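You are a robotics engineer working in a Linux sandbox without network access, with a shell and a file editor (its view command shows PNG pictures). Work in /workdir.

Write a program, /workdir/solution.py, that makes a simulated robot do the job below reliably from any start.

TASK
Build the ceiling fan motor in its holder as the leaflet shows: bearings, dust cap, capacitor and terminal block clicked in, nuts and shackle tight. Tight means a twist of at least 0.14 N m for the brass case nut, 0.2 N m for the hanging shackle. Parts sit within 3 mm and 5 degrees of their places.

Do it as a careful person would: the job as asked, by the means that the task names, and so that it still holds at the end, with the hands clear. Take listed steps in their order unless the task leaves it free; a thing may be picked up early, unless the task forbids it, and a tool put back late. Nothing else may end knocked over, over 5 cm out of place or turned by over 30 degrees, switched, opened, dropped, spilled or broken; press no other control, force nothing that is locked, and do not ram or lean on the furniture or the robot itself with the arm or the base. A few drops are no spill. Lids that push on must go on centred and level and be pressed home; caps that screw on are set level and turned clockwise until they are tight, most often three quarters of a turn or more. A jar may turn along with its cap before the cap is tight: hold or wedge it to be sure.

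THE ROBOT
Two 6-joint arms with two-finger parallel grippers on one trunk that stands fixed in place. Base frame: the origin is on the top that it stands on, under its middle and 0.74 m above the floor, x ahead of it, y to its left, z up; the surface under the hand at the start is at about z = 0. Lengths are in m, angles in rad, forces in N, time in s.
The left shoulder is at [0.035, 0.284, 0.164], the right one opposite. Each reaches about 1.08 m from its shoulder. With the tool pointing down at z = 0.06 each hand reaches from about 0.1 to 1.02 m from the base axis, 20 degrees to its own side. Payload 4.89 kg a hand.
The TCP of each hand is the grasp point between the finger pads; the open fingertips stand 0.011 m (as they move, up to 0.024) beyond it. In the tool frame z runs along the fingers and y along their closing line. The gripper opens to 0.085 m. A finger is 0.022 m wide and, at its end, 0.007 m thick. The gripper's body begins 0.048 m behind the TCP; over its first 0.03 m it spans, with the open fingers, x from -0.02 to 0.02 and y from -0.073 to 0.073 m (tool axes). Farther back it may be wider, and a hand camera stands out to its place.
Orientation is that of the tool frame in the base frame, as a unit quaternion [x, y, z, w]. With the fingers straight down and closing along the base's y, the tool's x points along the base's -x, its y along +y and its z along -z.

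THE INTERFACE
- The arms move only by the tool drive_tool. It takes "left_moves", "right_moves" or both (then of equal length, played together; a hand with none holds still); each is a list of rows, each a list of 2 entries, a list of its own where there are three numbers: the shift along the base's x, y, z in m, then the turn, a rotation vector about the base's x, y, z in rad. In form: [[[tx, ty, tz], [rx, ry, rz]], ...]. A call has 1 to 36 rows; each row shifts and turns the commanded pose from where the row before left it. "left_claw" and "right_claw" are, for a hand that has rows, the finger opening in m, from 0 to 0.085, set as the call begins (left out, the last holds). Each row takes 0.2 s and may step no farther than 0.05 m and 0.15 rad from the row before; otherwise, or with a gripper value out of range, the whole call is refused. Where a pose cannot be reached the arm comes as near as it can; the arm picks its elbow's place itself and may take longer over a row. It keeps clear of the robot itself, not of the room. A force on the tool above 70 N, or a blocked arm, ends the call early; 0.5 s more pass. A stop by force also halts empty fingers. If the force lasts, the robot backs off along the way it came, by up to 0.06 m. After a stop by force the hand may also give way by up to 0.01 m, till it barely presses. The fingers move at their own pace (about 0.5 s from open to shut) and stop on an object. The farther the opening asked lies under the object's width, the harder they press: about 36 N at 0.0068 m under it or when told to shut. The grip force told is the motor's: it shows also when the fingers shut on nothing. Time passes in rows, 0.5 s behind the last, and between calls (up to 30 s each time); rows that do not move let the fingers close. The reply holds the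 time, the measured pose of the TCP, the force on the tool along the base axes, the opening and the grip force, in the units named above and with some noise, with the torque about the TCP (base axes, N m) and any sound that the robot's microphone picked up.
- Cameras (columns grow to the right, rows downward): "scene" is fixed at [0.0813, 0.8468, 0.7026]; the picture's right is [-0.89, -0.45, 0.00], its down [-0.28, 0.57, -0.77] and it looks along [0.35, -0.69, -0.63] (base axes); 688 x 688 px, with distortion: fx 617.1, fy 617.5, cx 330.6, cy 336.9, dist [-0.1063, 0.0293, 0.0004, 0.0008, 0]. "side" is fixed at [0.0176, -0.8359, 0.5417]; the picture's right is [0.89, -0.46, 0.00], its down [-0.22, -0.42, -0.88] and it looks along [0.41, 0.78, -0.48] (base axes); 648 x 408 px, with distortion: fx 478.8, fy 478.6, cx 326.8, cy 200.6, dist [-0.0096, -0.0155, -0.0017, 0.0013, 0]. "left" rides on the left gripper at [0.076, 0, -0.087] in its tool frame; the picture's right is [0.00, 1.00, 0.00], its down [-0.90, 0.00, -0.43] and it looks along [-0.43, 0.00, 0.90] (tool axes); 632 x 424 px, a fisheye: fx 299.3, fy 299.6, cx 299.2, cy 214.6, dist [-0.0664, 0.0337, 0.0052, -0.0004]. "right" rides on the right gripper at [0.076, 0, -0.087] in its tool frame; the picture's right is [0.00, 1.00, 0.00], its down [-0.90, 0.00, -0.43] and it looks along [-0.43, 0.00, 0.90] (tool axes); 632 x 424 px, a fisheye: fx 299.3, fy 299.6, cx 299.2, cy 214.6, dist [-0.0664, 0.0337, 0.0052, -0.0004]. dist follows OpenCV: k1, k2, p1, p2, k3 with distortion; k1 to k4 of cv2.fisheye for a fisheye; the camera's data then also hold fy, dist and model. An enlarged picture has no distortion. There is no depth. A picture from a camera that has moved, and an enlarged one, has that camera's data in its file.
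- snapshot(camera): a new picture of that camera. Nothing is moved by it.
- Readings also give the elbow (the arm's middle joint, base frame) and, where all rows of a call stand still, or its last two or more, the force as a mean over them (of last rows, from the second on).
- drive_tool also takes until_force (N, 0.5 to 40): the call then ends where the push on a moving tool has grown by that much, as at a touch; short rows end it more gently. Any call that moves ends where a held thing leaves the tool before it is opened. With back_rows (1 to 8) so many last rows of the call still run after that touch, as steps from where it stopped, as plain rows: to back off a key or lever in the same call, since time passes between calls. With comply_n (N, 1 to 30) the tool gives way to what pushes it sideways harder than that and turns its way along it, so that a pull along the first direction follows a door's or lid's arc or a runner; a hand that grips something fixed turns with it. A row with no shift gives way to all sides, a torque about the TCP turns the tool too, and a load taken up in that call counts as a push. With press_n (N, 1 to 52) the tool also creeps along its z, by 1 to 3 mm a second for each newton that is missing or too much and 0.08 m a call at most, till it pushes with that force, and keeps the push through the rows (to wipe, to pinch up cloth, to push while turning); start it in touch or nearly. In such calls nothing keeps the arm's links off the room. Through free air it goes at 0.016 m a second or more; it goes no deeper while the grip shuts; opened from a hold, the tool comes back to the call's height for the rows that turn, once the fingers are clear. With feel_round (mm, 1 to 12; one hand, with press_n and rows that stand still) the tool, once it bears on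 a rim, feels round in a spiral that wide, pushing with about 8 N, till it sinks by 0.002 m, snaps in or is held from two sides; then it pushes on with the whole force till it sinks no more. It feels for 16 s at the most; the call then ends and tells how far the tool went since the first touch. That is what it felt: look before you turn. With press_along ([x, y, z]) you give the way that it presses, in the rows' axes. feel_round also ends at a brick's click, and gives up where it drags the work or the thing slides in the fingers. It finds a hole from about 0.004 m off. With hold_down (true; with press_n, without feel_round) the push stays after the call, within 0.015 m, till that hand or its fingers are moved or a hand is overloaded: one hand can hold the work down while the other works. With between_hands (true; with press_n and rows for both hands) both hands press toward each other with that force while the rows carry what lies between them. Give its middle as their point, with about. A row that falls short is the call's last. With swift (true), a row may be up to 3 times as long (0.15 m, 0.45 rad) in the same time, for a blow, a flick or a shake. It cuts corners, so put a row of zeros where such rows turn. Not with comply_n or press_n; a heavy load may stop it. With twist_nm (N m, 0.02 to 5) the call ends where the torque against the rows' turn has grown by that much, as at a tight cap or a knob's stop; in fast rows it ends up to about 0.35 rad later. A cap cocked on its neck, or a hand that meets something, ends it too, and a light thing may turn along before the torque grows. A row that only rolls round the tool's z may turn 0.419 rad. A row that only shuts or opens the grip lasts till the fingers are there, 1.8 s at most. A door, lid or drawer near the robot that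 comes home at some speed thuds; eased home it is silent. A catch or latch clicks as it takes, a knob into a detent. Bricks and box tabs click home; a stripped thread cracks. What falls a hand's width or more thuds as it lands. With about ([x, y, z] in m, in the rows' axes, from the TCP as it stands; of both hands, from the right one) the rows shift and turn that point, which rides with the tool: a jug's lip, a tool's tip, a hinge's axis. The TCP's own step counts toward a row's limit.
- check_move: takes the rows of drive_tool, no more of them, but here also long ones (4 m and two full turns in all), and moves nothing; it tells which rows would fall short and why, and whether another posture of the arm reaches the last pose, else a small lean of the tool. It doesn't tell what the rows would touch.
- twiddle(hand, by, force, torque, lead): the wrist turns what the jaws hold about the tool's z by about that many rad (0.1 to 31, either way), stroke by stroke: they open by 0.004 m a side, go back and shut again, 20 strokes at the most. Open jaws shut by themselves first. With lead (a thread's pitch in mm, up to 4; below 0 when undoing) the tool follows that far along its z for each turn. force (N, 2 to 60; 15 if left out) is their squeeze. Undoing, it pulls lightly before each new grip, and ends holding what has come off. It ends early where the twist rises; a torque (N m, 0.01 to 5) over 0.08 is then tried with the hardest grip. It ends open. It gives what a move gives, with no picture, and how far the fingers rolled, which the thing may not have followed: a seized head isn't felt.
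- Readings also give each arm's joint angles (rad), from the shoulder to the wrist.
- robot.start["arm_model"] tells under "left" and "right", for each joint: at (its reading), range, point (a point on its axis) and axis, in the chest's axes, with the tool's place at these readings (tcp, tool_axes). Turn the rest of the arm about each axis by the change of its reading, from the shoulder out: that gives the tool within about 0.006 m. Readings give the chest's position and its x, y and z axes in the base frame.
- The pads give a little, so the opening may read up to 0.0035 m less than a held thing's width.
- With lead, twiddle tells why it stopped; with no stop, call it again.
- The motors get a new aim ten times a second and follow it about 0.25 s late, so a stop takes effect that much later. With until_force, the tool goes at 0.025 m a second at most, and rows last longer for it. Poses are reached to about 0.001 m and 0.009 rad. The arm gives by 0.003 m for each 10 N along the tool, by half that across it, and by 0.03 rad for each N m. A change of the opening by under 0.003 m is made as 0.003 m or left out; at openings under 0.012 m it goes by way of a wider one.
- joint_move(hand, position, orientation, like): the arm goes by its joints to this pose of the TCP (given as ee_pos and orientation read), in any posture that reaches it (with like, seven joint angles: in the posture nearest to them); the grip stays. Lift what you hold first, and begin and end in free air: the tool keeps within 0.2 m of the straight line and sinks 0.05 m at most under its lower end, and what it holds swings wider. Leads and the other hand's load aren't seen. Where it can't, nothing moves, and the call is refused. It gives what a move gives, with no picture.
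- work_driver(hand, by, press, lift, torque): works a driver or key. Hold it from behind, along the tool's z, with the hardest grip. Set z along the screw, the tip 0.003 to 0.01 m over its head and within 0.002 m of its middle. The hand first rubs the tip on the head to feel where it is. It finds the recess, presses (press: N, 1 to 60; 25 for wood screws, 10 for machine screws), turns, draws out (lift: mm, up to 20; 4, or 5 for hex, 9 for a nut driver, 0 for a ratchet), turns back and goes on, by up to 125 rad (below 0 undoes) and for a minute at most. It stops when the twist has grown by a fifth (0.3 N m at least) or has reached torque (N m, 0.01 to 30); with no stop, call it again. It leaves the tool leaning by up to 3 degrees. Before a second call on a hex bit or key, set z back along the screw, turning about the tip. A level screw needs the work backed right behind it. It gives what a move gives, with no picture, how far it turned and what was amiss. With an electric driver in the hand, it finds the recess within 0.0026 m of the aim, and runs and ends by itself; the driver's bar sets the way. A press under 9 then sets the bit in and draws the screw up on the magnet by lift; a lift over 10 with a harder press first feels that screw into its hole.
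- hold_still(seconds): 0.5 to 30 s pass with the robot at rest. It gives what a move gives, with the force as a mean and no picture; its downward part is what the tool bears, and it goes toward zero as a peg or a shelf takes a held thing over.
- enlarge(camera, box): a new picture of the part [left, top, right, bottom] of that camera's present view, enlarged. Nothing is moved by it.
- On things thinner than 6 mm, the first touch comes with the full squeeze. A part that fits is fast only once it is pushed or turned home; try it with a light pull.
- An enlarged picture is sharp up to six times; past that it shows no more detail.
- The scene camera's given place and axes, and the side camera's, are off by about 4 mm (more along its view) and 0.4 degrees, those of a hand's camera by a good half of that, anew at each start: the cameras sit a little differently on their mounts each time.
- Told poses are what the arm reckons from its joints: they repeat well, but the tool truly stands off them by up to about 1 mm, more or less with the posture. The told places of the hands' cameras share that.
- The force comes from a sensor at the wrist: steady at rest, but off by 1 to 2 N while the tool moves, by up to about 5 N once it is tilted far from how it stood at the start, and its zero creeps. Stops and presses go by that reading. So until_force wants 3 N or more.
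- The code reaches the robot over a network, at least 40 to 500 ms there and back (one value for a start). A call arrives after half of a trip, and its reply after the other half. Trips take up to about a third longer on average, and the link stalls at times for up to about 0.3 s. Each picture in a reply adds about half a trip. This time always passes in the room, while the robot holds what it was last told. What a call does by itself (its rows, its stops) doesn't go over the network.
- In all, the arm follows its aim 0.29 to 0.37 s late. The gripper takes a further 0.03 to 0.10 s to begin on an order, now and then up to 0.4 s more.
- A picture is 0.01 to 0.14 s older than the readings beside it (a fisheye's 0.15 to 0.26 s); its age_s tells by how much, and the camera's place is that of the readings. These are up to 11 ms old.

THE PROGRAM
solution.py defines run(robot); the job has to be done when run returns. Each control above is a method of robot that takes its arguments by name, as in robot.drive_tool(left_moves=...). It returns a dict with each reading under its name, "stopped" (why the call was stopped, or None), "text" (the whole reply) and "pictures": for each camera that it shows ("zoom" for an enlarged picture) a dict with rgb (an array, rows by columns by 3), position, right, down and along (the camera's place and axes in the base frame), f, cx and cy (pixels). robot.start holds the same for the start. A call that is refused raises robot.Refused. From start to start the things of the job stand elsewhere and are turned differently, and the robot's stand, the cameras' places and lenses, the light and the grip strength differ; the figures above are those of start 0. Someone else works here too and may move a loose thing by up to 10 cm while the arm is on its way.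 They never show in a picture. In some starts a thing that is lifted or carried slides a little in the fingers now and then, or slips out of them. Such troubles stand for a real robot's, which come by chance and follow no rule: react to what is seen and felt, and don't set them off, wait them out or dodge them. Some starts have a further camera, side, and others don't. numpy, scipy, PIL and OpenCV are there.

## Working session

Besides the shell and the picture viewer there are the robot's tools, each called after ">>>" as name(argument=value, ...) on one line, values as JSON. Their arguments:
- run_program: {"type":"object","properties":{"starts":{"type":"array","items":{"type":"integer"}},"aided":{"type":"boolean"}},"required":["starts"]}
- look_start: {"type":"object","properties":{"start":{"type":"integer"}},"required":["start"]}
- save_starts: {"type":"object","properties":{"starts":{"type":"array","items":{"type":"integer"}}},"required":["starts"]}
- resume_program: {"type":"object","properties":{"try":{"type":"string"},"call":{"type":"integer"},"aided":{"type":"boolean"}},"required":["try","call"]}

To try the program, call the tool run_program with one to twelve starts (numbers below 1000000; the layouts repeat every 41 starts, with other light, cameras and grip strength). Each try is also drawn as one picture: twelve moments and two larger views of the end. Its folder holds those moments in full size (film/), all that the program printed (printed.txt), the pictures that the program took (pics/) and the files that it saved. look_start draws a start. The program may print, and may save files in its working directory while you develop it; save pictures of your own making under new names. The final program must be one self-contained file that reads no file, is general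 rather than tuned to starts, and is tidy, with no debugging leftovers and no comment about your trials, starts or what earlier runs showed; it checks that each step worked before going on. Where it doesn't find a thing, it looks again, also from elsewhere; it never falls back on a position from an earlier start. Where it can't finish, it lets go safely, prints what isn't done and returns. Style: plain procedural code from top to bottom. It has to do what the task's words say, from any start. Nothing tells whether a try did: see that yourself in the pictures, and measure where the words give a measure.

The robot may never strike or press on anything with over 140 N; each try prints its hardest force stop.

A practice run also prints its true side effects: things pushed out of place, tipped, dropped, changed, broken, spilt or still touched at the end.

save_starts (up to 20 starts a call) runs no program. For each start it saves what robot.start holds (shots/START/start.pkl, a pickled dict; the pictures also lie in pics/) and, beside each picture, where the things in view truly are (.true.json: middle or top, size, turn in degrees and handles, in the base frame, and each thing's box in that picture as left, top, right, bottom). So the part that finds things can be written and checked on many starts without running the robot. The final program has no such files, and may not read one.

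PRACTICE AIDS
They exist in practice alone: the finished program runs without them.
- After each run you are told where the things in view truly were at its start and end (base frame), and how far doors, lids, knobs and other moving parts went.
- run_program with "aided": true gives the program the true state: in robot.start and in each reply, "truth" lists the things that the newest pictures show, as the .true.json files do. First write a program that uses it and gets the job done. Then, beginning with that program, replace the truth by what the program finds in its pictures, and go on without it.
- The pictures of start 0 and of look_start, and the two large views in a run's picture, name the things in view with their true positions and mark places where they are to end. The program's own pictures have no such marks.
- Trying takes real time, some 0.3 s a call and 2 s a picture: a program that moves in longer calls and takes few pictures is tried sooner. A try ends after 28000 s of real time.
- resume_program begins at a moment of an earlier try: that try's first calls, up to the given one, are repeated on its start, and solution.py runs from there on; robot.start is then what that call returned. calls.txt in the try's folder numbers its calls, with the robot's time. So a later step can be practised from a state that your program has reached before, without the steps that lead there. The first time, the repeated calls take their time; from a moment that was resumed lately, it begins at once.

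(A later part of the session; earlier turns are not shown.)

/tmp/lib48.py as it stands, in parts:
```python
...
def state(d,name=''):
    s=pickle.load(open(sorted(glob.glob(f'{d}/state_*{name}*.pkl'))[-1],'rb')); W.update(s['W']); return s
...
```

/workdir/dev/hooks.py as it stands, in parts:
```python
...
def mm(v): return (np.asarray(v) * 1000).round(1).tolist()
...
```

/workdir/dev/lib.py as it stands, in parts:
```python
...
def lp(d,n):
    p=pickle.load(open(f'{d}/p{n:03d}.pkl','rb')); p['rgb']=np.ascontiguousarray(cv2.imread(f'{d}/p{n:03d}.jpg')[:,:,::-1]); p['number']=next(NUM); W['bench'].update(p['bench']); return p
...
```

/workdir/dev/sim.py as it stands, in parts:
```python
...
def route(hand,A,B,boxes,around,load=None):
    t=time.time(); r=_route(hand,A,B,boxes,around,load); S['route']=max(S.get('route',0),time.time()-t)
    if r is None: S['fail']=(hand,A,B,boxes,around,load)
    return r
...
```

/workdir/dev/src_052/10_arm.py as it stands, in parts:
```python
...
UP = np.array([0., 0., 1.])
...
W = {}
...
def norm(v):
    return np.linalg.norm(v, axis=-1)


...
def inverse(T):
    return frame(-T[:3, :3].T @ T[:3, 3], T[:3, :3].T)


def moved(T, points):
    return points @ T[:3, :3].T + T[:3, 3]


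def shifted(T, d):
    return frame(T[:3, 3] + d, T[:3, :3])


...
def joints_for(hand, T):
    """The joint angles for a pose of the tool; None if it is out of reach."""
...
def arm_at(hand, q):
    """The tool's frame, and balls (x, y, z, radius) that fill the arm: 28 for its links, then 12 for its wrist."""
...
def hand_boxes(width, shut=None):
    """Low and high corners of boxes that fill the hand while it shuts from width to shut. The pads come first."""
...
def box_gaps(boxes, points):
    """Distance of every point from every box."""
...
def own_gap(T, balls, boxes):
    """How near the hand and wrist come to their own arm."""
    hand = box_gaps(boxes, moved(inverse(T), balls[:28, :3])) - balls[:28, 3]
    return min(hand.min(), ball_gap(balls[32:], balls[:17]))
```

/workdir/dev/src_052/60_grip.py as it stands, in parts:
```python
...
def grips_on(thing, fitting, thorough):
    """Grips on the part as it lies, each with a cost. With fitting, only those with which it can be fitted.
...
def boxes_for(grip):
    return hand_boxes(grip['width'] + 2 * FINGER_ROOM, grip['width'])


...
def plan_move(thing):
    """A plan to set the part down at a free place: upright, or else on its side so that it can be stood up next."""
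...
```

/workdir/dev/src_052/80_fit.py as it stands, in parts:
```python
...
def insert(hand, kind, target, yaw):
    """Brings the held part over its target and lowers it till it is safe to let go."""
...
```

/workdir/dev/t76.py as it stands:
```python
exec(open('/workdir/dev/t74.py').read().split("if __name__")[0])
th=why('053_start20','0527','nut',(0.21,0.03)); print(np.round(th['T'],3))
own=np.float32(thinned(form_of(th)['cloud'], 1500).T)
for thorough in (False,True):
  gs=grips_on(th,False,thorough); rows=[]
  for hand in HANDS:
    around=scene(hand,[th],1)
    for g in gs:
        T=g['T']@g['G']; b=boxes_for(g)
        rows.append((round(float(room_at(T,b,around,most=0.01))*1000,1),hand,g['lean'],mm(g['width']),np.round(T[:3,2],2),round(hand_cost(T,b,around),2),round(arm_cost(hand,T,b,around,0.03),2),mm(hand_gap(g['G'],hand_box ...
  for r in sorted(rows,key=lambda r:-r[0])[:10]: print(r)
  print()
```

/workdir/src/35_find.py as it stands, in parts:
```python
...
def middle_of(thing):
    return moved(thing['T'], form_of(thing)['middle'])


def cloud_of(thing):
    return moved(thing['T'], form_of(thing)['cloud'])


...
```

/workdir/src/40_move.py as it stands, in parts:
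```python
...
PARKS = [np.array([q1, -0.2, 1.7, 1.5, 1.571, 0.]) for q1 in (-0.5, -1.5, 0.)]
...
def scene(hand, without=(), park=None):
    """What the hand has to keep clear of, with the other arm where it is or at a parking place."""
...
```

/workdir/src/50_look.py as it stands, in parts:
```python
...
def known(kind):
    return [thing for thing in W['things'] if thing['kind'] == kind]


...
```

```bash
cd /workdir && cat >> dev/t76.py <<'E'
g=[g for g in grips_on(th,False,False) if g['width']<0.025]
print(len(g), [(x['lean'],np.round((x['T']@x['G'])[:3,2],2).tolist()) for x in g][:30])
print('cloud',mm(cloud_of(th).min(0)),mm(cloud_of(th).max(0)))
for x in g:
    T=x['T']@x['G']; b=boxes_for(x)
    out=[]
    for o in W['things']:
        if o is th: continue
        gp=box_gaps(b,moved(inverse(T),cloud_of(o)))
        if gp.min()<0.004: out.append((o['kind'],int(gp.min(1).argmin()),mm(gp.min())))
    print(x['lean'],np.round(T[:3,2],2),mm(T[:3,3]),out)
E
python3 dev/t76.py | cut -c1-260 | head -70; grep -n "'holder'" -A4 src/20_shapes.py; grep -n "'nut'" -A3 src/20_shapes.py
```

```text
053_start20 [210.6, 30.1, 9.7] 90.0 case [315.7, 30.2, 0.0]
[('case', [315.6, 30.2, 37.2]), ('holder', [314.3, 30.3, 19.5]), ('cover', [315.7, 30.5, 62.5]), ('stator', [314.6, 29.7, 99.7]), ('rotor ring', [315.4, 29.6, 44.0]), ('red bearing', [315.5, 30.3, 26.0]), ('washer', [279.4, 94.0, 49.5]), ('washer', [278.4, -33
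[[ 0.095 -0.891 -0.443  0.217]
 [ 0.047 -0.441  0.896  0.018]
 [-0.994 -0.106  0.     0.01 ]
 [ 0.     0.     0.     1.   ]]
(0.0, 'right', 60, 28.0, array([ 0.78,  0.38, -0.5 ]), inf, inf, 1.5)
(0.0, 'left', 60, 28.0, array([ 0.78,  0.38, -0.5 ]), inf, inf, 1.5)
(-1.7, 'right', 50, 28.0, array([ 0.69,  0.34, -0.64]), inf, inf, 1.5)
(-1.7, 'right', -50, 28.0, array([ 0.69,  0.34, -0.64]), inf, inf, 1.5)
(-1.7, 'left', 50, 28.0, array([ 0.69,  0.34, -0.64]), inf, inf, 1.5)
(-1.7, 'left', -50, 28.0, array([ 0.69,  0.34, -0.64]), inf, inf, 1.5)
(-1.8, 'right', 0, 28.0, array([-0.,  0., -1.]), inf, 0.0, 1.5)
(-1.8, 'right', 0, 28.0, array([-0.,  0., -1.]), inf, 0.0, 1.5)
(-1.8, 'left', 0, 28.0, array([-0.,  0., -1.]), inf, 0.0, 1.5)
(-1.8, 'left', 0, 28.0, array([-0.,  0., -1.]), inf, 0.0, 1.5)

(0.5, 'right', 30, 28.0, array([ 0.45,  0.22, -0.87]), inf, inf, 1.5)
(0.5, 'right', -30, 28.0, array([ 0.45,  0.22, -0.87]), inf, inf, 1.5)
(0.5, 'left', 30, 28.0, array([ 0.45,  0.22, -0.87]), inf, inf, 1.5)
(0.5, 'left', -30, 28.0, array([ 0.45,  0.22, -0.87]), inf, inf, 1.5)
(0.3, 'right', 10, 28.0, array([ 0.16,  0.08, -0.98]), inf, 0.0, 1.5)
(0.3, 'right', 60, 28.0, array([ 0.78,  0.38, -0.5 ]), inf, inf, 1.5)
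(0.3, 'right', -10, 28.0, array([ 0.16,  0.08, -0.98]), inf, np.float64(0.1), 1.5)
(0.3, 'left', 10, 28.0, array([ 0.16,  0.08, -0.98]), inf, 0.0, 1.5)
(0.3, 'left', 60, 28.0, array([ 0.78,  0.38, -0.5 ]), inf, inf, 1.5)
(0.3, 'left', -10, 28.0, array([ 0.16,  0.08, -0.98]), inf, np.float64(0.1), 1.5)

52 [(30, [0.43, -0.75, -0.5]), (40, [0.4, -0.66, -0.64]), (50, [0.36, -0.54, -0.76]), (60, [0.3, -0.41, -0.86]), (70, [0.24, -0.26, -0.93]), (80, [0.17, -0.11, -0.98]), (90, [0.09, 0.05, -0.99]), (100, [0.02, 0.2, -0.98]), (110, [-0.06, 0.35, -0.93]), (120, [-
cloud [196.0, 15.2, 0.0] [221.7, 46.6, 19.5]
30 [ 0.43 -0.75 -0.5 ] [199.8, 48.2, 25.2] [('holder', 0, 0.0)]
40 [ 0.4  -0.66 -0.64] [200.7, 45.8, 27.5] [('case', 4, 3.700000047683716), ('holder', 0, 0.0), ('cover', 4, 1.100000023841858)]
50 [ 0.36 -0.54 -0.76] [201.4, 44.1, 29.2] [('case', 4, 2.5), ('holder', 0, 0.0), ('cover', 4, 0.0)]
60 [ 0.3  -0.41 -0.86] [201.9, 42.9, 30.3] [('case', 4, 2.0999999046325684), ('holder', 0, 0.0), ('cover', 4, 0.0)]
70 [ 0.24 -0.26 -0.93] [204.1, 38.3, 30.1] [('case', 4, 0.0), ('holder', 0, 0.0), ('cover', 4, 0.0)]
80 [ 0.17 -0.11 -0.98] [205.0, 36.8, 29.4] [('case', 4, 0.0), ('holder', 0, 0.0), ('cover', 4, 0.0)]
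90 [ 0.09  0.05 -0.99] [205.3, 36.4, 28.1] [('case', 4, 0.0), ('holder', 0, 0.0), ('cover', 4, 0.0), ('rotor ring', 4, 3.0999999046325684)]
100 [ 0.02  0.2  -0.98] [205.4, 36.0, 29.4] [('case', 4, 0.0), ('holder', 0, 0.0), ('cover', 4, 0.0), ('rotor ring', 4, 1.100000023841858)]
110 [-0.06  0.35 -0.93] [206.0, 34.4, 30.1] [('case', 4, 0.0), ('holder', 0, 0.0), ('cover', 4, 0.0), ('rotor ring', 4, 0.0)]
120 [-0.14  0.49 -0.86] [208.3, 29.8, 30.3] [('case', 2, 0.0), ('holder', 0, 0.0), ('cover', 4, 0.0), ('stator', 4, 3.9000000953674316), ('rotor ring', 4, 0.0)]
130 [-0.21  0.61 -0.76] [209.0, 28.7, 29.2] [('case', 2, 0.0), ('holder', 0, 0.0), ('cover', 4, 0.0), ('stator', 4, 1.100000023841858), ('rotor ring', 4, 0.0)]
140 [-0.28  0.72 -0.64] [210.0, 27.1, 27.5] [('case', 2, 0.0), ('holder', 0, 0.0), ('cover', 4, 0.0), ('stator', 4, 0.0), ('rotor ring', 4, 0.0)]
150 [-0.34  0.8  -0.5 ] [211.3, 25.0, 25.2] [('case', 4, 0.0), ('holder', 0, 0.0), ('cover', 4, 0.0), ('stator', 4, 0.0), ('rotor ring', 4, 0.0), ('washer', 6, 0.0)]
30 [ 0.31 -0.81 -0.49] [202.8, 51.6, 26.1] [('holder', 0, 0.0), ('canopy', 6, 0.0)]
40 [ 0.25 -0.73 -0.63] [203.1, 51.9, 28.5] [('case', 4, 1.399999976158142), ('holder', 0, 0.0)]
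50 [ 0.18 -0.63 -0.76] [206.3, 46.0, 30.1] [('case', 4, 0.0), ('holder', 0, 0.0), ('cover', 4, 0.0), ('nut', 6, 1.0)]
60 [ 0.1  -0.51 -0.86] [206.6, 45.8, 31.0] [('case', 4, 0.0), ('holder', 0, 0.0), ('cover', 4, 0.0), ('nut', 6, 0.0)]
70 [ 0.02 -0.37 -0.93] [208.9, 41.0, 30.9] [('case', 4, 0.0), ('holder', 0, 0.0), ('cover', 4, 0.0), ('rotor ring', 4, 1.7000000476837158), ('nut', 6, 0.0)]
80 [-0.06 -0.22 -0.97] [209.6, 39.3, 30.2] [('case', 4, 0.0), ('holder', 0, 0.0), ('cover', 4, 0.0), ('rotor ring', 4, 0.0), ('nut', 6, 0.0)]
90 [-0.14 -0.07 -0.99] [209.7, 38.7, 29.0] [('case', 4, 0.0), ('holder', 0, 0.0), ('cover', 4, 0.0), ('rotor ring', 4, 0.0), ('nut', 6, 0.0)]
100 [-0.21  0.09 -0.97] [210.2, 38.2, 30.2] [('case', 4, 0.0), ('holder', 0, 0.0), ('cover', 4, 0.0), ('stator', 4, 1.7999999523162842), ('rotor ring', 4, 0.0), ('nut', 6, 2.200000047683716)]
110 [-0.28  0.24 -0.93] [211.1, 36.6, 30.9] [('case', 4, 0.0), ('holder', 0, 0.0), ('cover', 4, 0.0), ('stator', 4, 0.0), ('rotor ring', 4, 0.0)]
120 [-0.34  0.39 -0.86] [213.5, 31.8, 31.0] [('case', 2, 0.0), ('holder', 0, 0.0), ('cover', 4, 0.0), ('stator', 4, 0.0), ('rotor ring', 4, 0.0), ('spacer', 6, 2.4000000953674316)]
130 [-0.39  0.52 -0.76] [213.5, 31.4, 30.1] [('case', 2, 0.0), ('holder', 0, 0.0), ('cover', 4, 0.0), ('stator', 4, 0.0), ('rotor ring', 4, 0.0), ('washer', 11, 1.2999999523162842), ('spacer', 6, 2.4000000953674316)]
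140 [-0.43  0.64 -0.63] [216.2, 25.4, 28.5] [('case', 0, 0.0), ('holder', 0, 0.0), ('cover', 4, 0.0), ('stator', 4, 0.0), ('rotor ring', 4, 0.0), ('washer', 11, 0.0), ('spacer', 6, 2.4000000953674316)]
150 [-0.45  0.74 -0.49] [215.9, 25.3, 26.1] [('case', 4, 0.0), ('holder', 0, 0.0), ('cover', 4, 0.0), ('stator', 4, 0.0), ('rotor ring', 4, 0.0), ('washer', 6, 0.0)]
-150 [-0.34  0.8  -0.5 ] [211.3, 25.0, 25.2] [('case', 5, 0.0), ('holder', 1, 0.0), ('cover', 5, 0.0), ('stator', 5, 0.0), ('rotor ring', 5, 0.0), ('washer', 6, 0.0)]
-140 [-0.28  0.72 -0.64] [210.0, 27.1, 27.5] [('case', 3, 0.0), ('holder', 1, 0.0), ('cover', 5, 0.0), ('stator', 5, 0.0), ('rotor ring', 5, 0.0)]
-130 [-0.21  0.61 -0.76] [209.0, 28.7, 29.2] [('case', 3, 0.0), ('holder', 1, 0.0), ('cover', 5, 0.0), ('stator', 5, 1.100000023841858), ('rotor ring', 5, 0.0)]
-120 [-0.14  0.49 -0.86] [208.3, 29.8, 30.3] [('case', 3, 0.0), ('holder', 1, 0.0), ('cover', 5, 0.0), ('stator', 5, 3.9000000953674316), ('rotor ring', 5, 0.0)]
-110 [-0.06  0.35 -0.93] [206.0, 34.4, 30.1] [('case', 5, 0.0), ('holder', 1, 0.0), ('cover', 5, 0.0), ('rotor ring', 5, 0.0)]
-100 [ 0.02  0.2  -0.98] [205.4, 36.0, 29.4] [('case', 5, 0.0), ('holder', 1, 0.0), ('cover', 5, 0.0), ('rotor ring', 5, 1.100000023841858)]
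-90 [ 0.09  0.05 -0.99] [205.3, 36.4, 28.1] [('case', 5, 0.0), ('holder', 1, 0.0), ('cover', 5, 0.0), ('rotor ring', 5, 3.0999999046325684)]
-80 [ 0.17 -0.11 -0.98] [205.0, 36.8, 29.4] [('case', 5, 0.0), ('holder', 1, 0.0), ('cover', 5, 0.0)]
-70 [ 0.24 -0.26 -0.93] [204.1, 38.3, 30.1] [('case', 5, 0.0), ('holder', 1, 0.0), ('cover', 5, 0.0)]
-60 [ 0.3  -0.41 -0.86] [201.9, 42.9, 30.3] [('case', 5, 2.0999999046325684), ('holder', 1, 0.0), ('cover', 5, 0.0)]
-50 [ 0.36 -0.54 -0.76] [201.4, 44.1, 29.2] [('case', 5, 2.5), ('holder', 1, 0.0), ('cover', 5, 0.0)]
-40 [ 0.4  -0.66 -0.64] [200.7, 45.8, 27.5] [('case', 5, 3.700000047683716), ('holder', 1, 0.0), ('cover', 5, 1.100000023841858)]
-30 [ 0.43 -0.75 -0.5 ] [199.8, 48.2, 25.2] [('holder', 1, 0.0)]
-150 [-0.45  0.74 -0.49] [215.9, 25.3, 26.1] [('case', 5, 0.0), ('holder', 1, 0.0), ('cover', 5, 0.0), ('stator', 5, 0.0), ('rotor ring', 5, 0.0), ('washer', 6, 0.0)]
111:        'holder': ([brick(-92, 92, -92, 92, 0, 10, 'any'),
112-                    lathe((66, 10, 'any'), (86, 10), (86, 39), (66, 39), sides=48)], 4),
113-        'tray': ([brick(-65, 65, -75, 75, 0, 12, 'any'), brick(-0.3, 6.7, -66, 66, 12, 20, 'any')]
114-                 + [rod(r, 12, 22, 'any', at=(x, y, 0)) for x, y, r in
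115-                    ((-37, -22, 2.3), (-37, 14, 2.3), (-37, 50, 2.3), (45, -38, 4.5), (45, 14, 4.5), (45, 52, 6.5))], 4),
137:        'nut': ([lathe((0, 14, 'any'), (3, 14), (3, 0, 'brass'), (5.5, 0), (5.5, 16), (9.2, 16), (9.8, 16.9), (9.8, 27.1), (9.2, 28),
138-                       (0, 28))], 2),
139-        'dust cap': ([lathe((22.3, 0, 'any'), (25, 0), (25, 11), (23.9, 12, 'steel'), (8.25, 12, 'any'), (8.25, 10),
140-                            (22.3, 10))], 3),
```

```bash
cd /workdir && grep -n "stopped on its way" runs/05[123]_start*/log.txt | cut -c1-200; cat dev/lg.sh; n=$(grep -n "stopped on its way" runs/053_start20/log.txt | head -1 | cut -d: -f1); sed -n "$((n-14)),$((n+3))p" runs/053_start20/log.txt | cut -c1-260
```

```text
runs/051_start41/log.txt:91:[218 615s] TROUBLE the right hand stopped on its way: a held thing left the tool
runs/051_start41/log.txt:137:[311 886s] TROUBLE the right hand stopped on its way: a held thing left the tool
runs/051_start42/log.txt:49:[132 304s] TROUBLE the left hand stopped on its way: stopped in row 4 (left hand): the held thing left the tool; the commanded pose is now the measured one
runs/051_start42/log.txt:128:[285 642s] TROUBLE the right hand stopped on its way: a held thing left the tool
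runs/051_start42/log.txt:171:[362 812s] TROUBLE the right hand stopped on its way: a held thing left the tool
runs/051_start43/log.txt:103:[239 504s] TROUBLE the right hand stopped on its way: a held thing left the tool
runs/051_start43/log.txt:146:[320 674s] TROUBLE the right hand stopped on its way: a held thing left the tool
runs/051_start43/log.txt:169:[366 769s] TROUBLE the right hand stopped on its way: a held thing left the tool
runs/051_start44/log.txt:83:[206 515s] TROUBLE the right hand stopped on its way: a held thing left the tool
runs/051_start44/log.txt:125:[287 731s] TROUBLE the right hand stopped on its way: a held thing left the tool
runs/051_start44/log.txt:166:[358 881s] TROUBLE the right hand stopped on its way: a held thing left the tool
runs/051_start44/log.txt:176:[372 908s] TROUBLE the right hand stopped on its way: stopped in row 3 (right hand): the held thing left the tool; the commanded pose is now the measured one
runs/051_start45/log.txt:83:[203 477s] TROUBLE the right hand stopped on its way: a held thing left the tool
runs/051_start45/log.txt:128:[303 719s] TROUBLE the right hand stopped on its way: a held thing left the tool
runs/051_start46/log.txt:92:[221 514s] TROUBLE the right hand stopped on its way: a held thing left the tool
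runs/051_start46/log.txt:125:[286 682s] TROUBLE the right hand stopped on its way: a held thing left the tool
runs/051_start46/log.txt:149:[331 782s] TROUBLE the right hand stopped on its way: a held thing left the tool
runs/051_start47/log.txt:91:[213 504s] TROUBLE the right hand stopped on its way: a held thing left the tool
runs/051_start47/log.txt:134:[294 701s] TROUBLE the right hand stopped on its way: a held thing left the tool
runs/051_start48/log.txt:92:[218 521s] TROUBLE the right hand stopped on its way: a held thing left the tool
runs/051_start48/log.txt:125:[286 691s] TROUBLE the right hand stopped on its way: a held thing left the tool
runs/051_start48/log.txt:160:[353 842s] TROUBLE the right hand stopped on its way: a held thing left the tool
runs/051_start49/log.txt:83:[197 427s] TROUBLE the right hand stopped on its way: a held thing left the tool
runs/051_start49/log.txt:107:[248 557s] TROUBLE the right hand stopped on its way: a held thing left the tool
runs/051_start50/log.txt:116:[267 621s] TROUBLE the right hand stopped on its way: a held thing left the tool
runs/051_start50/log.txt:149:[332 777s] TROUBLE the right hand stopped on its way: a held thing left the tool
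runs/051_start51/log.txt:41:[118 311s] TROUBLE the left hand stopped on its way: stopped in row 27 (left hand): the held thing left the tool; the commanded pose is now the measured one
runs/051_start53/log.txt:100:[237 566s] TROUBLE the right hand stopped on its way: a held thing left the tool
runs/051_start53/log.txt:124:[288 697s] TROUBLE the right hand stopped on its way: a held thing left the tool
runs/051_start53/log.txt:190:[429 1075s] TROUBLE the right hand stopped on its way: a held thing left the tool
runs/052_start41/log.txt:19:[84 262s] TROUBLE the right hand stopped on its way: a held thing left the tool
runs/052_start41/log.txt:123:[292 799s] TROUBLE the right hand stopped on its way: None
runs/052_start41/log.txt:141:[332 923s] TROUBLE the right hand stopped on its way: a held thing left the tool
runs/052_start41/log.txt:393:[792 2209s] TROUBLE the right hand stopped on its way: a held thing left the tool
runs/052_start43/log.txt:72:[181 394s] TROUBLE the right hand stopped on its way: a held thing left the tool
runs/052_start43/log.txt:341:[752 1719s] TROUBLE the right hand stopped on its way: a held thing left the tool
runs/052_start43/log.txt:429:[917 2060s] TROUBLE the left hand stopped on its way: a held thing left the tool
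runs/052_start44/log.txt:30:[103 277s] TROUBLE the left hand stopped on its way: a held thing left the tool
runs/052_start44/log.txt:42:[122 313s] TROUBLE the left hand stopped on its way: stopped in row 4 (left hand): the held thing left the tool; the commanded pose is now the measured one
runs/052_start44/log.txt:391:[712 1755s] TROUBLE the right hand stopped on its way: a held thing left the tool
runs/052_start45/log.txt:42:[126 298s] TROUBLE the right hand stopped on its way: a held thing left the tool
runs/052_start45/log.txt:340:[692 1668s] TROUBLE the right hand stopped on its way: a held thing left the tool
runs/052_start45/log.txt:401:[810 1908s] TROUBLE the left hand stopped on its way: a held thing left the tool
runs/052_start46/log.txt:76:[192 450s] TROUBLE the left hand stopped on its way: a held thing left the tool
runs/052_start46/log.txt:242:[507 1208s] TROUBLE the right hand stopped on its way: a held thing left the tool
runs/052_start46/log.txt:310:[617 1492s] TROUBLE the right hand stopped on its way: stopped in row 24 (right hand): the held thing left the tool; the commanded pose is now the measured one
runs/052_start46/log.txt:401:[777 1876s] TROUBLE the left hand stopped on its way: a held thing left the tool
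runs/052_start46/log.txt:455:[879 2120s] TROUBLE the left hand stopped on its way: stopped in row 14 (left hand): the held thing left the tool; the commanded pose is now the measured one
runs/052_start47/log.txt:376:[713 1788s] TROUBLE the right hand stopped on its way: a held thing left the tool
runs/052_start47/log.txt:440:[838 2080s] TROUBLE the right hand stopped on its way: a held thing left the tool
runs/052_start48/log.txt:375:[709 1785s] TROUBLE the right hand stopped on its way: a held thing left the tool
runs/052_start48/log.txt:421:[803 2022s] TROUBLE the left hand stopped on its way: a held thing left the tool
runs/052_start48/log.txt:516:[988 2477s] TROUBLE the right hand stopped on its way: a held thing left the tool
runs/052_start49/log.txt:208:[465 1055s] TROUBLE the right hand stopped on its way: a held thing left the tool
runs/052_start49/log.txt:467:[899 2043s] TROUBLE the left hand stopped on its way: a held thing left the tool
runs/052_start49/log.txt:485:[936 2138s] TROUBLE the left hand stopped on its way: stopped in row 9 (left hand): the held thing left the tool; the commanded pose is now the measured one
runs/052_start50/log.txt:18:[86 237s] TROUBLE the right hand stopped on its way: a held thing left the tool
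runs/052_start50/log.txt:72:[187 456s] TROUBLE the right hand stopped on its way: a held thing left the tool
runs/052_start50/log.txt:313:[600 1437s] TROUBLE the right hand stopped on its way: stopped in row 5 (right hand): the held thing left the tool; the commanded pose is now the measured one
runs/052_start50/log.txt:502:[928 2206s] TROUBLE the left hand stopped on its way: a held thing left the tool
runs/052_start54/log.txt:49:[142 354s] TROUBLE the right hand stopped on its way: a held thing left the tool
runs/052_start54/log.txt:363:[733 1831s] TROUBLE the left hand stopped on its way: a held thing left the tool
runs/052_start55/log.txt:430:[850 2247s] TROUBLE the left hand stopped on its way: a held thing left the tool
runs/052_start55/log.txt:476:[936 2453s] TROUBLE the right hand stopped on its way: a held thing left the tool
runs/052_start55/log.txt:487:[1016 2734s] TROUBLE the right hand stopped on its way: None
runs/052_start55/log.txt:490:[1019 2753s] TROUBLE the right hand stopped on its way: None
runs/052_start59/log.txt:471:[950 2273s] TROUBLE the right hand stopped on its way: a held thing left the tool
runs/053_start20/log.txt:116:[291 640s] TROUBLE the right hand stopped on its way: None 
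runs/053_start21/log.txt:53:[150 337s] TROUBLE the left hand stopped on its way: stopped in row 18 (left hand): the held thing left the tool; the commanded pose is now the measured one 
runs/053_start23/log.txt:113:[289 790s] TROUBLE the right hand stopped on its way: stopped in row 5 (right hand): the held thing left the tool; the commanded pose is now the measured one 
runs/053_start26/log.txt:36:[116 292s] TROUBLE the left hand stopped on its way: stopped in row 6 (left hand): the held thing left the tool; the commanded pose is now the measured one 
#!/bin/bash
# lg.sh dir from to [width]: log lines between two call numbers
awk -v a=$2 -v b=$3 '{n=substr($1,2)+0} /^\[/ && n>=a && n<=b' /workdir/runs/$1/log.txt | grep -v "checkpoint\|   slid" | sed 's/; the commanded pose is now the measured one//; s/drive_tool //; s/, /,/g' | cut -c1-${4:-190}
[268 598s] in hand p088 0.63 (0.79, 27, [-0.5, 0.1, -0.4], [-0.1, -0.0, 0.0]) (0.82, 27, [-3.1, 0.1, 2.8], [-0.1, -3.3, -0.0])
[270 604s] slid to 53.1 [0.2 0.5 1.2]
[270 604s] == checkpoint washer_in real 536s cpu 47s
[276 611s] sight washer p089 0.8 [-0.4, -0.7, 1.5] [-0.0, 0.4, -0.0]
[276 611s] == checkpoint washer real 542s cpu 48s
[280 618s] inspect nut -> nut p091 0.75 [210.5, 30.3, 9.8] moved 0.4 tilt 90.0 
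[280 618s] located nut 91 0.75 [210.5, 30.3, 9.8] 90.0
[280 618s] TROUBLE the fingers have no room at the nut 
[280 618s] == checkpoint recovered real 549s cpu 49s
[284 624s] inspect nut -> nut p093 0.74 [219.4, -380.3, 9.8] moved 0.5 tilt 90.0 
[284 624s] located nut 93 0.74 [219.4, -380.3, 9.8] 90.0
[284 624s] move nut ['right', 0, -30] 1.58 [575.0, -335.0, 0.0]
[286 632s] hover nut p095 [0.72 0.73] here [1.1, -0.2, -0.0] [0.0, 0.0, -0.4] best [1.1, -0.2, -0.0]
[288 636s] gripped [-0.1, -0.3, 0.3] width 20.0 19.8 41.1 [ 2.2 -1.   2.8]
[291 640s] TROUBLE the right hand stopped on its way: None 
[293 644s] in hand p096 0.63 (0.68, 31, [0.2, 0.4, 0.1], [-0.1, -0.0, 0.1]) (0.68, 31, [0.0, 0.4, 0.3], [-0.2, -0.0, 0.2])
[295 649s] set down 0.2
[297 652s] == checkpoint recovered real 574s cpu 51s
```

```bash
cd /workdir && sed -n 286,296p runs/053_start20/calls.txt | cut -c1-420; grep -n "stopped on its way: None" -B4 -A3 runs/052_start55/log.txt | cut -c1-200; cat dev/hooks.py | head -60; cat dev/go2.py
```

```text
286 631.8 s enlarge
287 634.7 s drive_tool
288 636.4 s drive_tool
289 638.1 s drive_tool
290 639.5 s drive_tool
291 640.4 s drive_tool
292 643.8 s drive_tool
293 643.8 s enlarge
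294 646.5 s drive_tool
295 648.9 s drive_tool
296 650.6 s drive_tool
483-[1011 2696s] inspect canopy -> NOT THERE p254 0.41 [393.3, -66.1, 34.5] moved 0.0 tilt 104.2 true-est [-57.3, 46.1, 116.5]
484-[1011 2696s] found again canopy 0.39 [409.7, -67.0, 68.6] 105.8
485-[1015 2711s] inspect canopy -> NOT THERE p256 0.39 [409.7, -67.0, 68.6] moved 0.0 tilt 105.8 true-est [-73.7, 47.0, 82.4]
486-[1015 2711s] found again canopy 0.38 [316.2, -18.3, 19.0] 90.3
487:[1016 2734s] TROUBLE the right hand stopped on its way: None
488-[1016 2734s] == checkpoint recovered real 3659s cpu 240s
489-[1019 2753s]    drive_tool {'right_claw': 0.085} -> ['head pan, tilt: [-0.087, 1.065]', 'heard: pop'] [236.3, -16.0, 112.0] F [1.5, 0.1, 0.7] M [-0.06, 0.14, -0.02] w 0.0851
490:[1019 2753s] TROUBLE the right hand stopped on its way: None
491-[1019 2753s] == checkpoint recovered real 3734s cpu 255s
492-[1037 2800s] things [('shackle', 0.55, [403.9, -492.1, 13.1])]
493-[1095 2992s] found again canopy 0.48 [340.8, -4.3, 150.3] 37.2


# ======== dev hooks
import glob, pickle, time, os, sys, traceback, json
DEV = dict(n=0, calls=0, t0=time.time(), pics=[])
def log(*a):
    with open('log.txt', 'a') as f: print(f"[{DEV['calls']} {W['reading'].get('clock',0):.0f}s]", *a, file=f)
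def mm(v): return (np.asarray(v) * 1000).round(1).tolist()
def deg(v): return np.degrees(v).round(1).tolist()
_call, _photo = call, photo
def call(name, **a):
    DEV['calls'] += 1
    r = _call(name, **a)
    DEV['last'] = r
    if r.get('stopped') and 'as much as was asked' not in r['stopped'] or name in ('twiddle',) or any(k in a for k in ('press_n',)) or 'thud' in r['text'] or 'sound' in r['text'] or 'heard' in r['text']:
        h = 'left' if 'left_moves' in a or a.get('hand') == 'left' else 'right'
        log('  ', name, {k: v for k, v in a.items() if 'moves' not in k}, '->', [l[:170] for l in r['text'].split('\n') if not l.startswith(('left_', 'right_', 'chest', 'clock', 'left joints', 'right joints'))],
            mm(r[h + '_ee_pos']), 'F', r[h + '_ft_force'], 'M', r[h + '_torque'], 'w', r[h + '_width'])
    if 'truth' in r:
        for t in r['truth']: DEV.setdefault('truth', {})[t['name']] = t
    return r
def photo(hand, point, size):
    aim = W['aim'][hand]; pic = _photo(hand, point, size); open('track.txt', 'a').write(f"{DEV['n'] + 1} {hand} {mm(tool(hand)[:3, 3] - aim[:3, 3])} {mm(rotvec(tool(hand)[:3, :3] @ aim[:3, :3].T))}\n"); DEV['n'] += 1; pic['name'] = n = f"p{DEV['n']:03d}"
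    cv2.imwrite(n + '.jpg', pic['rgb'][:, :, ::-1], [cv2.IMWRITE_JPEG_QUALITY, 97])
    pickle.dump(dict({k: v for k, v in pic.items() if k not in ('rgb', 'layers')}, tool=tool(hand), width=opening(hand), bench=dict(W['bench']), call=DEV['calls']), open(n + '.pkl', 'wb'))
    return pic
def checkpoint(name):
    if DEV.get('nocheck'): return
    pickle.dump(dict(W={k: v for k, v in W.items() if k not in ('robot', 'shapes', 'reading', 'layers')}, calls=DEV['calls'], n=DEV['n'], clock=W['reading']['clock'], ee=W['reading']['right_ee_pos']), open(f"state_{DEV['calls']:04d}_{name}.pkl", 'wb'))
    log('== checkpoint', name, f"real {time.time()-DEV['t0']:.0f}s cpu {time.process_time():.0f}s")
def restore(robot, f=None):
    if f is None:
        for f in sorted(glob.glob('/workdir/runs/*_start' + os.getcwd().split('_start')[-1] + '/state_*.pkl'))[::-1]:
            s = pickle.load(open(f, 'rb'))
            if abs(s.get('clock', -9) - robot.start['clock']) < 2.5 and norm(np.array(s['ee']) - robot.start['right_ee_pos']) < 0.002: break
        else: raise SystemExit('no checkpoint at clock %s' % robot.start['clock'])
    s = pickle.load(open(f, 'rb')); W.clear(); W.update(s['W'], robot=robot, reading=robot.start, shapes=build_shapes()); DEV.update(calls=s['calls'], n=s['n'])
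    W['layers'] = {}; W.setdefault('awkward', []); W.setdefault('perches', []); W.setdefault('taken', 0); W['pictured'] = {}; W.setdefault('heard', False); W.setdefault('misread', {'right': [np.array([-.0008, .0006, -.0002])], 'left': [np.array([.0007, .0001, .0002])]})
_roll = roll
def roll(hand, T, start, end, step, claw, **options):
    stopped = _roll(hand, T, start, end, step, claw, **options)
    if 'twist_nm' in options and DEV.get('truths') and DEV.get('nutlog'):
        DEV['rolled'] = DEV.get('rolled', 0) + (end - start)
        if options['twist_nm'] > 0.2 or stopped or twist_on(hand) > 0.05:
            DEV['calls'] += 1
            r = W['robot'].snapshot(camera=hand)
            nuts = [t for t in r.get('truth', []) if 'nut' in t['name'] and norm(np.array(t['centre'][:2]) - T[:2, 3]) < 0.01]
            if nuts: log('nutyaw', nuts[0]['yaw'], nuts[0]['centre'][2], round(twist_on(hand), 2), round(np.degrees(heading(tool(hand)[:3, 0])), 1), bool(stopped))
    return stopped
DEV['nutlog'] = False
KINDNAME = {'bright rotor ring': 'rotor ring', 'rewound stator': 'stator', 'brass spacer': 'spacer', 'small copper-brown cover': 'cover', 'case washer': 'washer', 'blue carrier plate': 'carrier plate', 'black rubber sleeve': 'sleeve', 'copper-brown canopy': 'canopy', 'red-sealed bearing': 'red bearing', 'brass case nut': 'nut', 'blue-sealed bearing': 'blue bearing', 'steel dust cap': 'dust cap', 'white can capacitor': 'capacitor', 'terminal block': 'terminal block', 'hanging shackle': 'shackle'}
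def true_off(thing):
    c = [np.array(t.get('middle', t.get('centre'))) - middle_of(thing) for t in DEV['last'].get('truth', DEV.get('truths', [])) if KINDNAME.get(t['name']) == thing['kind']]
    return 'true-est ' + str(mm(min(c, key=norm))) if c else ''
_call2 = call
def call(name, **a):
    r = _call2(name, **a)
    if r.get('truth'): DEV['truths'] = r['truth']
    return r
_inspect, _measure = inspect, measure
def inspect(thing):
    k, m = thing['kind'], middle_of(thing); ok = _inspect(thing)
    log('inspect', k, '->', thing['kind'] if ok else 'NOT THERE', f"p{DEV['n'] - 1:03d}", round(thing['score'], 2), mm(middle_of(thing)), 'moved', round(1000 * norm(middle_of(thing) - m), 1), 'tilt', deg(tilt_of(thing['T'])), true_off(thing))
    return ok
def measure(thing, pics, rises=(0,)):
    s = _measure(thing, pics, rises)
    if true_off(thing): log('   ', true_off(thing))
    return s
_survey, _fit_part, _run, _again = survey, fit_part, run, survey_again
def survey():
    _survey()
    log('things', [(t['kind'], round(t.get('score', 0), 2), mm(middle_of(t))) for t in W['things']])
    log('survey lacks', [k for i, k in enumerate(PARTS) if sum(t['kind'] == k for t in W['things']) <= PARTS[:i].count(k)])
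    checkpoint('survey')
def survey_again():
    _again(); log('things', [(t['kind'], round(t.get('score', 0), 2), mm(middle_of(t))) for t in W['things'] if t.get('loose')])
def fit_part(kind):
    _fit_part(kind); checkpoint(kind.split()[0])
def run(robot):
    try: _run(robot); log('unfitted', unfitted())
    except Exception: log('FATAL', traceback.format_exc())
```

```bash
cd /workdir && cat > dev/t78.py <<'E'
exec(open('/workdir/dev/t74.py').read().split("if __name__")[0])
d='/workdir/runs/053_start20'
state(d,'0280_rec')
p=lp(d,95); A=p['tool']; print(np.round(A,3)); 
q=joints_for('right',A); print(np.round(q,2))
W['reading']={'left_joint angles':np.insert(PARKS[0],2,0),'right_joint angles':np.insert(q,2,0),'right_width':0.02,'left_width':0.085}
p2=lp(d,96); print(np.round(p2['tool'],3), np.round(joints_for('right',p2['tool']),2))
th=min([t for t in known('nut') if t.get('loose')],key=lambda t:norm(middle_of(t)[:2]-(0.219,-0.38)))
W['aim']['right']=A
plan=plan_move(th); print({k:plan[k] for k in ('hand','park','lean','cost')},mm(plan['goal'][:3,3]))
A=shifted(plan['T']@plan['G'],0.045*UP); B=shifted(plan['goal']@plan['G'],0.03*UP)
around=scene('right',[th]); b=hand_boxes(0.02)
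r=route('right',A,B,b,around)
print(len(r))
for T in [A]+r[:14]+r[-3:]:
    q=joints_for('right',T); print(mm(T[:3,3]),np.round(q,2),mm(own_gap(T,arm_at('right',q)[1],b)))
E
python3 dev/t78.py; grep -n "" runs/052_start41/calls.txt | sed -n 287,296p; grep -n "" runs/052_start55/calls.txt | sed -n 1013,1022p
```

```text
[[-0.228  0.869 -0.44   0.23 ]
 [ 0.444  0.494  0.747 -0.398]
 [ 0.867 -0.025 -0.498  0.053]
 [ 0.     0.     0.     1.   ]]
[-0.95  0.06  2.5   1.51  1.5   0.07]
[[ 0.016  1.    -0.026  0.576]
 [ 0.5    0.014  0.866 -0.355]
 [ 0.866 -0.027 -0.499  0.053]
 [ 0.     0.     0.     1.   ]] [-0.52  0.48  1.96  1.7   0.74  0.71]
{'hand': 'right', 'park': 0, 'lean': -30, 'cost': np.float64(1.7750766016325614)} [575.0, -335.0, 0.0]
36
[229.3, -396.8, 68.2] [-0.97  0.    2.5   1.45  1.49  0.04] 32.8
[229.3, -396.8, 84.1] [-0.97 -0.05  2.48  1.38  1.49  0.04] 30.5
[229.3, -396.8, 100.0] [-0.97 -0.09  2.46  1.32  1.49  0.04] 17.3
[244.0, -406.9, 104.1] [-0.89 -0.09  2.4   1.33  1.5   0.05] 35.3
[261.1, -414.5, 109.7] [-0.82 -0.09  2.35  1.35  1.5   0.05] 56.7
[280.2, -419.1, 117.0] [-0.74 -0.08  2.3   1.37  1.51  0.05] 80.1
[300.8, -420.5, 125.8] [-0.66 -0.08  2.25  1.38  1.51  0.05] 104.7
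[322.4, -418.5, 136.2] [-0.59 -0.08  2.2   1.4   1.52  0.05] 129.2
[344.7, -412.8, 148.2] [-0.51 -0.08  2.14  1.41  1.52  0.05] 129.3
[366.9, -403.4, 161.7] [-0.44 -0.07  2.09  1.43  1.53  0.06] 129.5
[388.6, -390.4, 176.7] [-0.36 -0.07  2.04  1.44  1.53  0.06] 129.7
[409.3, -373.6, 193.2] [-0.28 -0.07  1.99  1.46  1.54  0.06] 129.9
[428.4, -353.3, 211.2] [-0.21 -0.07  1.93  1.48  1.54  0.06] 130.1
[445.4, -329.7, 230.6] [-0.13 -0.06  1.88  1.49  1.55  0.06] 130.2
[459.7, -303.0, 251.3] [-0.05 -0.06  1.83  1.51  1.55  0.06] 130.4
[561.6, -335.0, 100.0] [-0.13  0.14  2.41  3.07  1.51 -0.11] 139.1
[561.6, -335.0, 81.6] [-0.13  0.2   2.42  3.14  1.51 -0.11] 136.2
[561.6, -335.0, 63.3] [-0.13  0.25  2.43  3.21  1.51 -0.11] 133.5
287:287 787.8 s enlarge
288:288 791.5 s drive_tool
289:289 793.7 s drive_tool
290:290 795.8 s drive_tool
291:291 797.6 s drive_tool
292:292 799.0 s drive_tool
293:293 801.6 s drive_tool
294:294 802.1 s enlarge
295:295 805.6 s drive_tool
296:296 808.4 s drive_tool
1013:1013 2709.1 s enlarge
1014:1014 2711.4 s drive_tool
1015:1015 2711.9 s enlarge
1016:1016 2733.5 s drive_tool
1017:1017 2750.1 s drive_tool
1018:1018 2750.5 s enlarge
1019:1019 2752.8 s drive_tool
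1020:1020 2760.4 s drive_tool
1021:1021 2767.1 s drive_tool
1022:1022 2767.6 s enlarge
```

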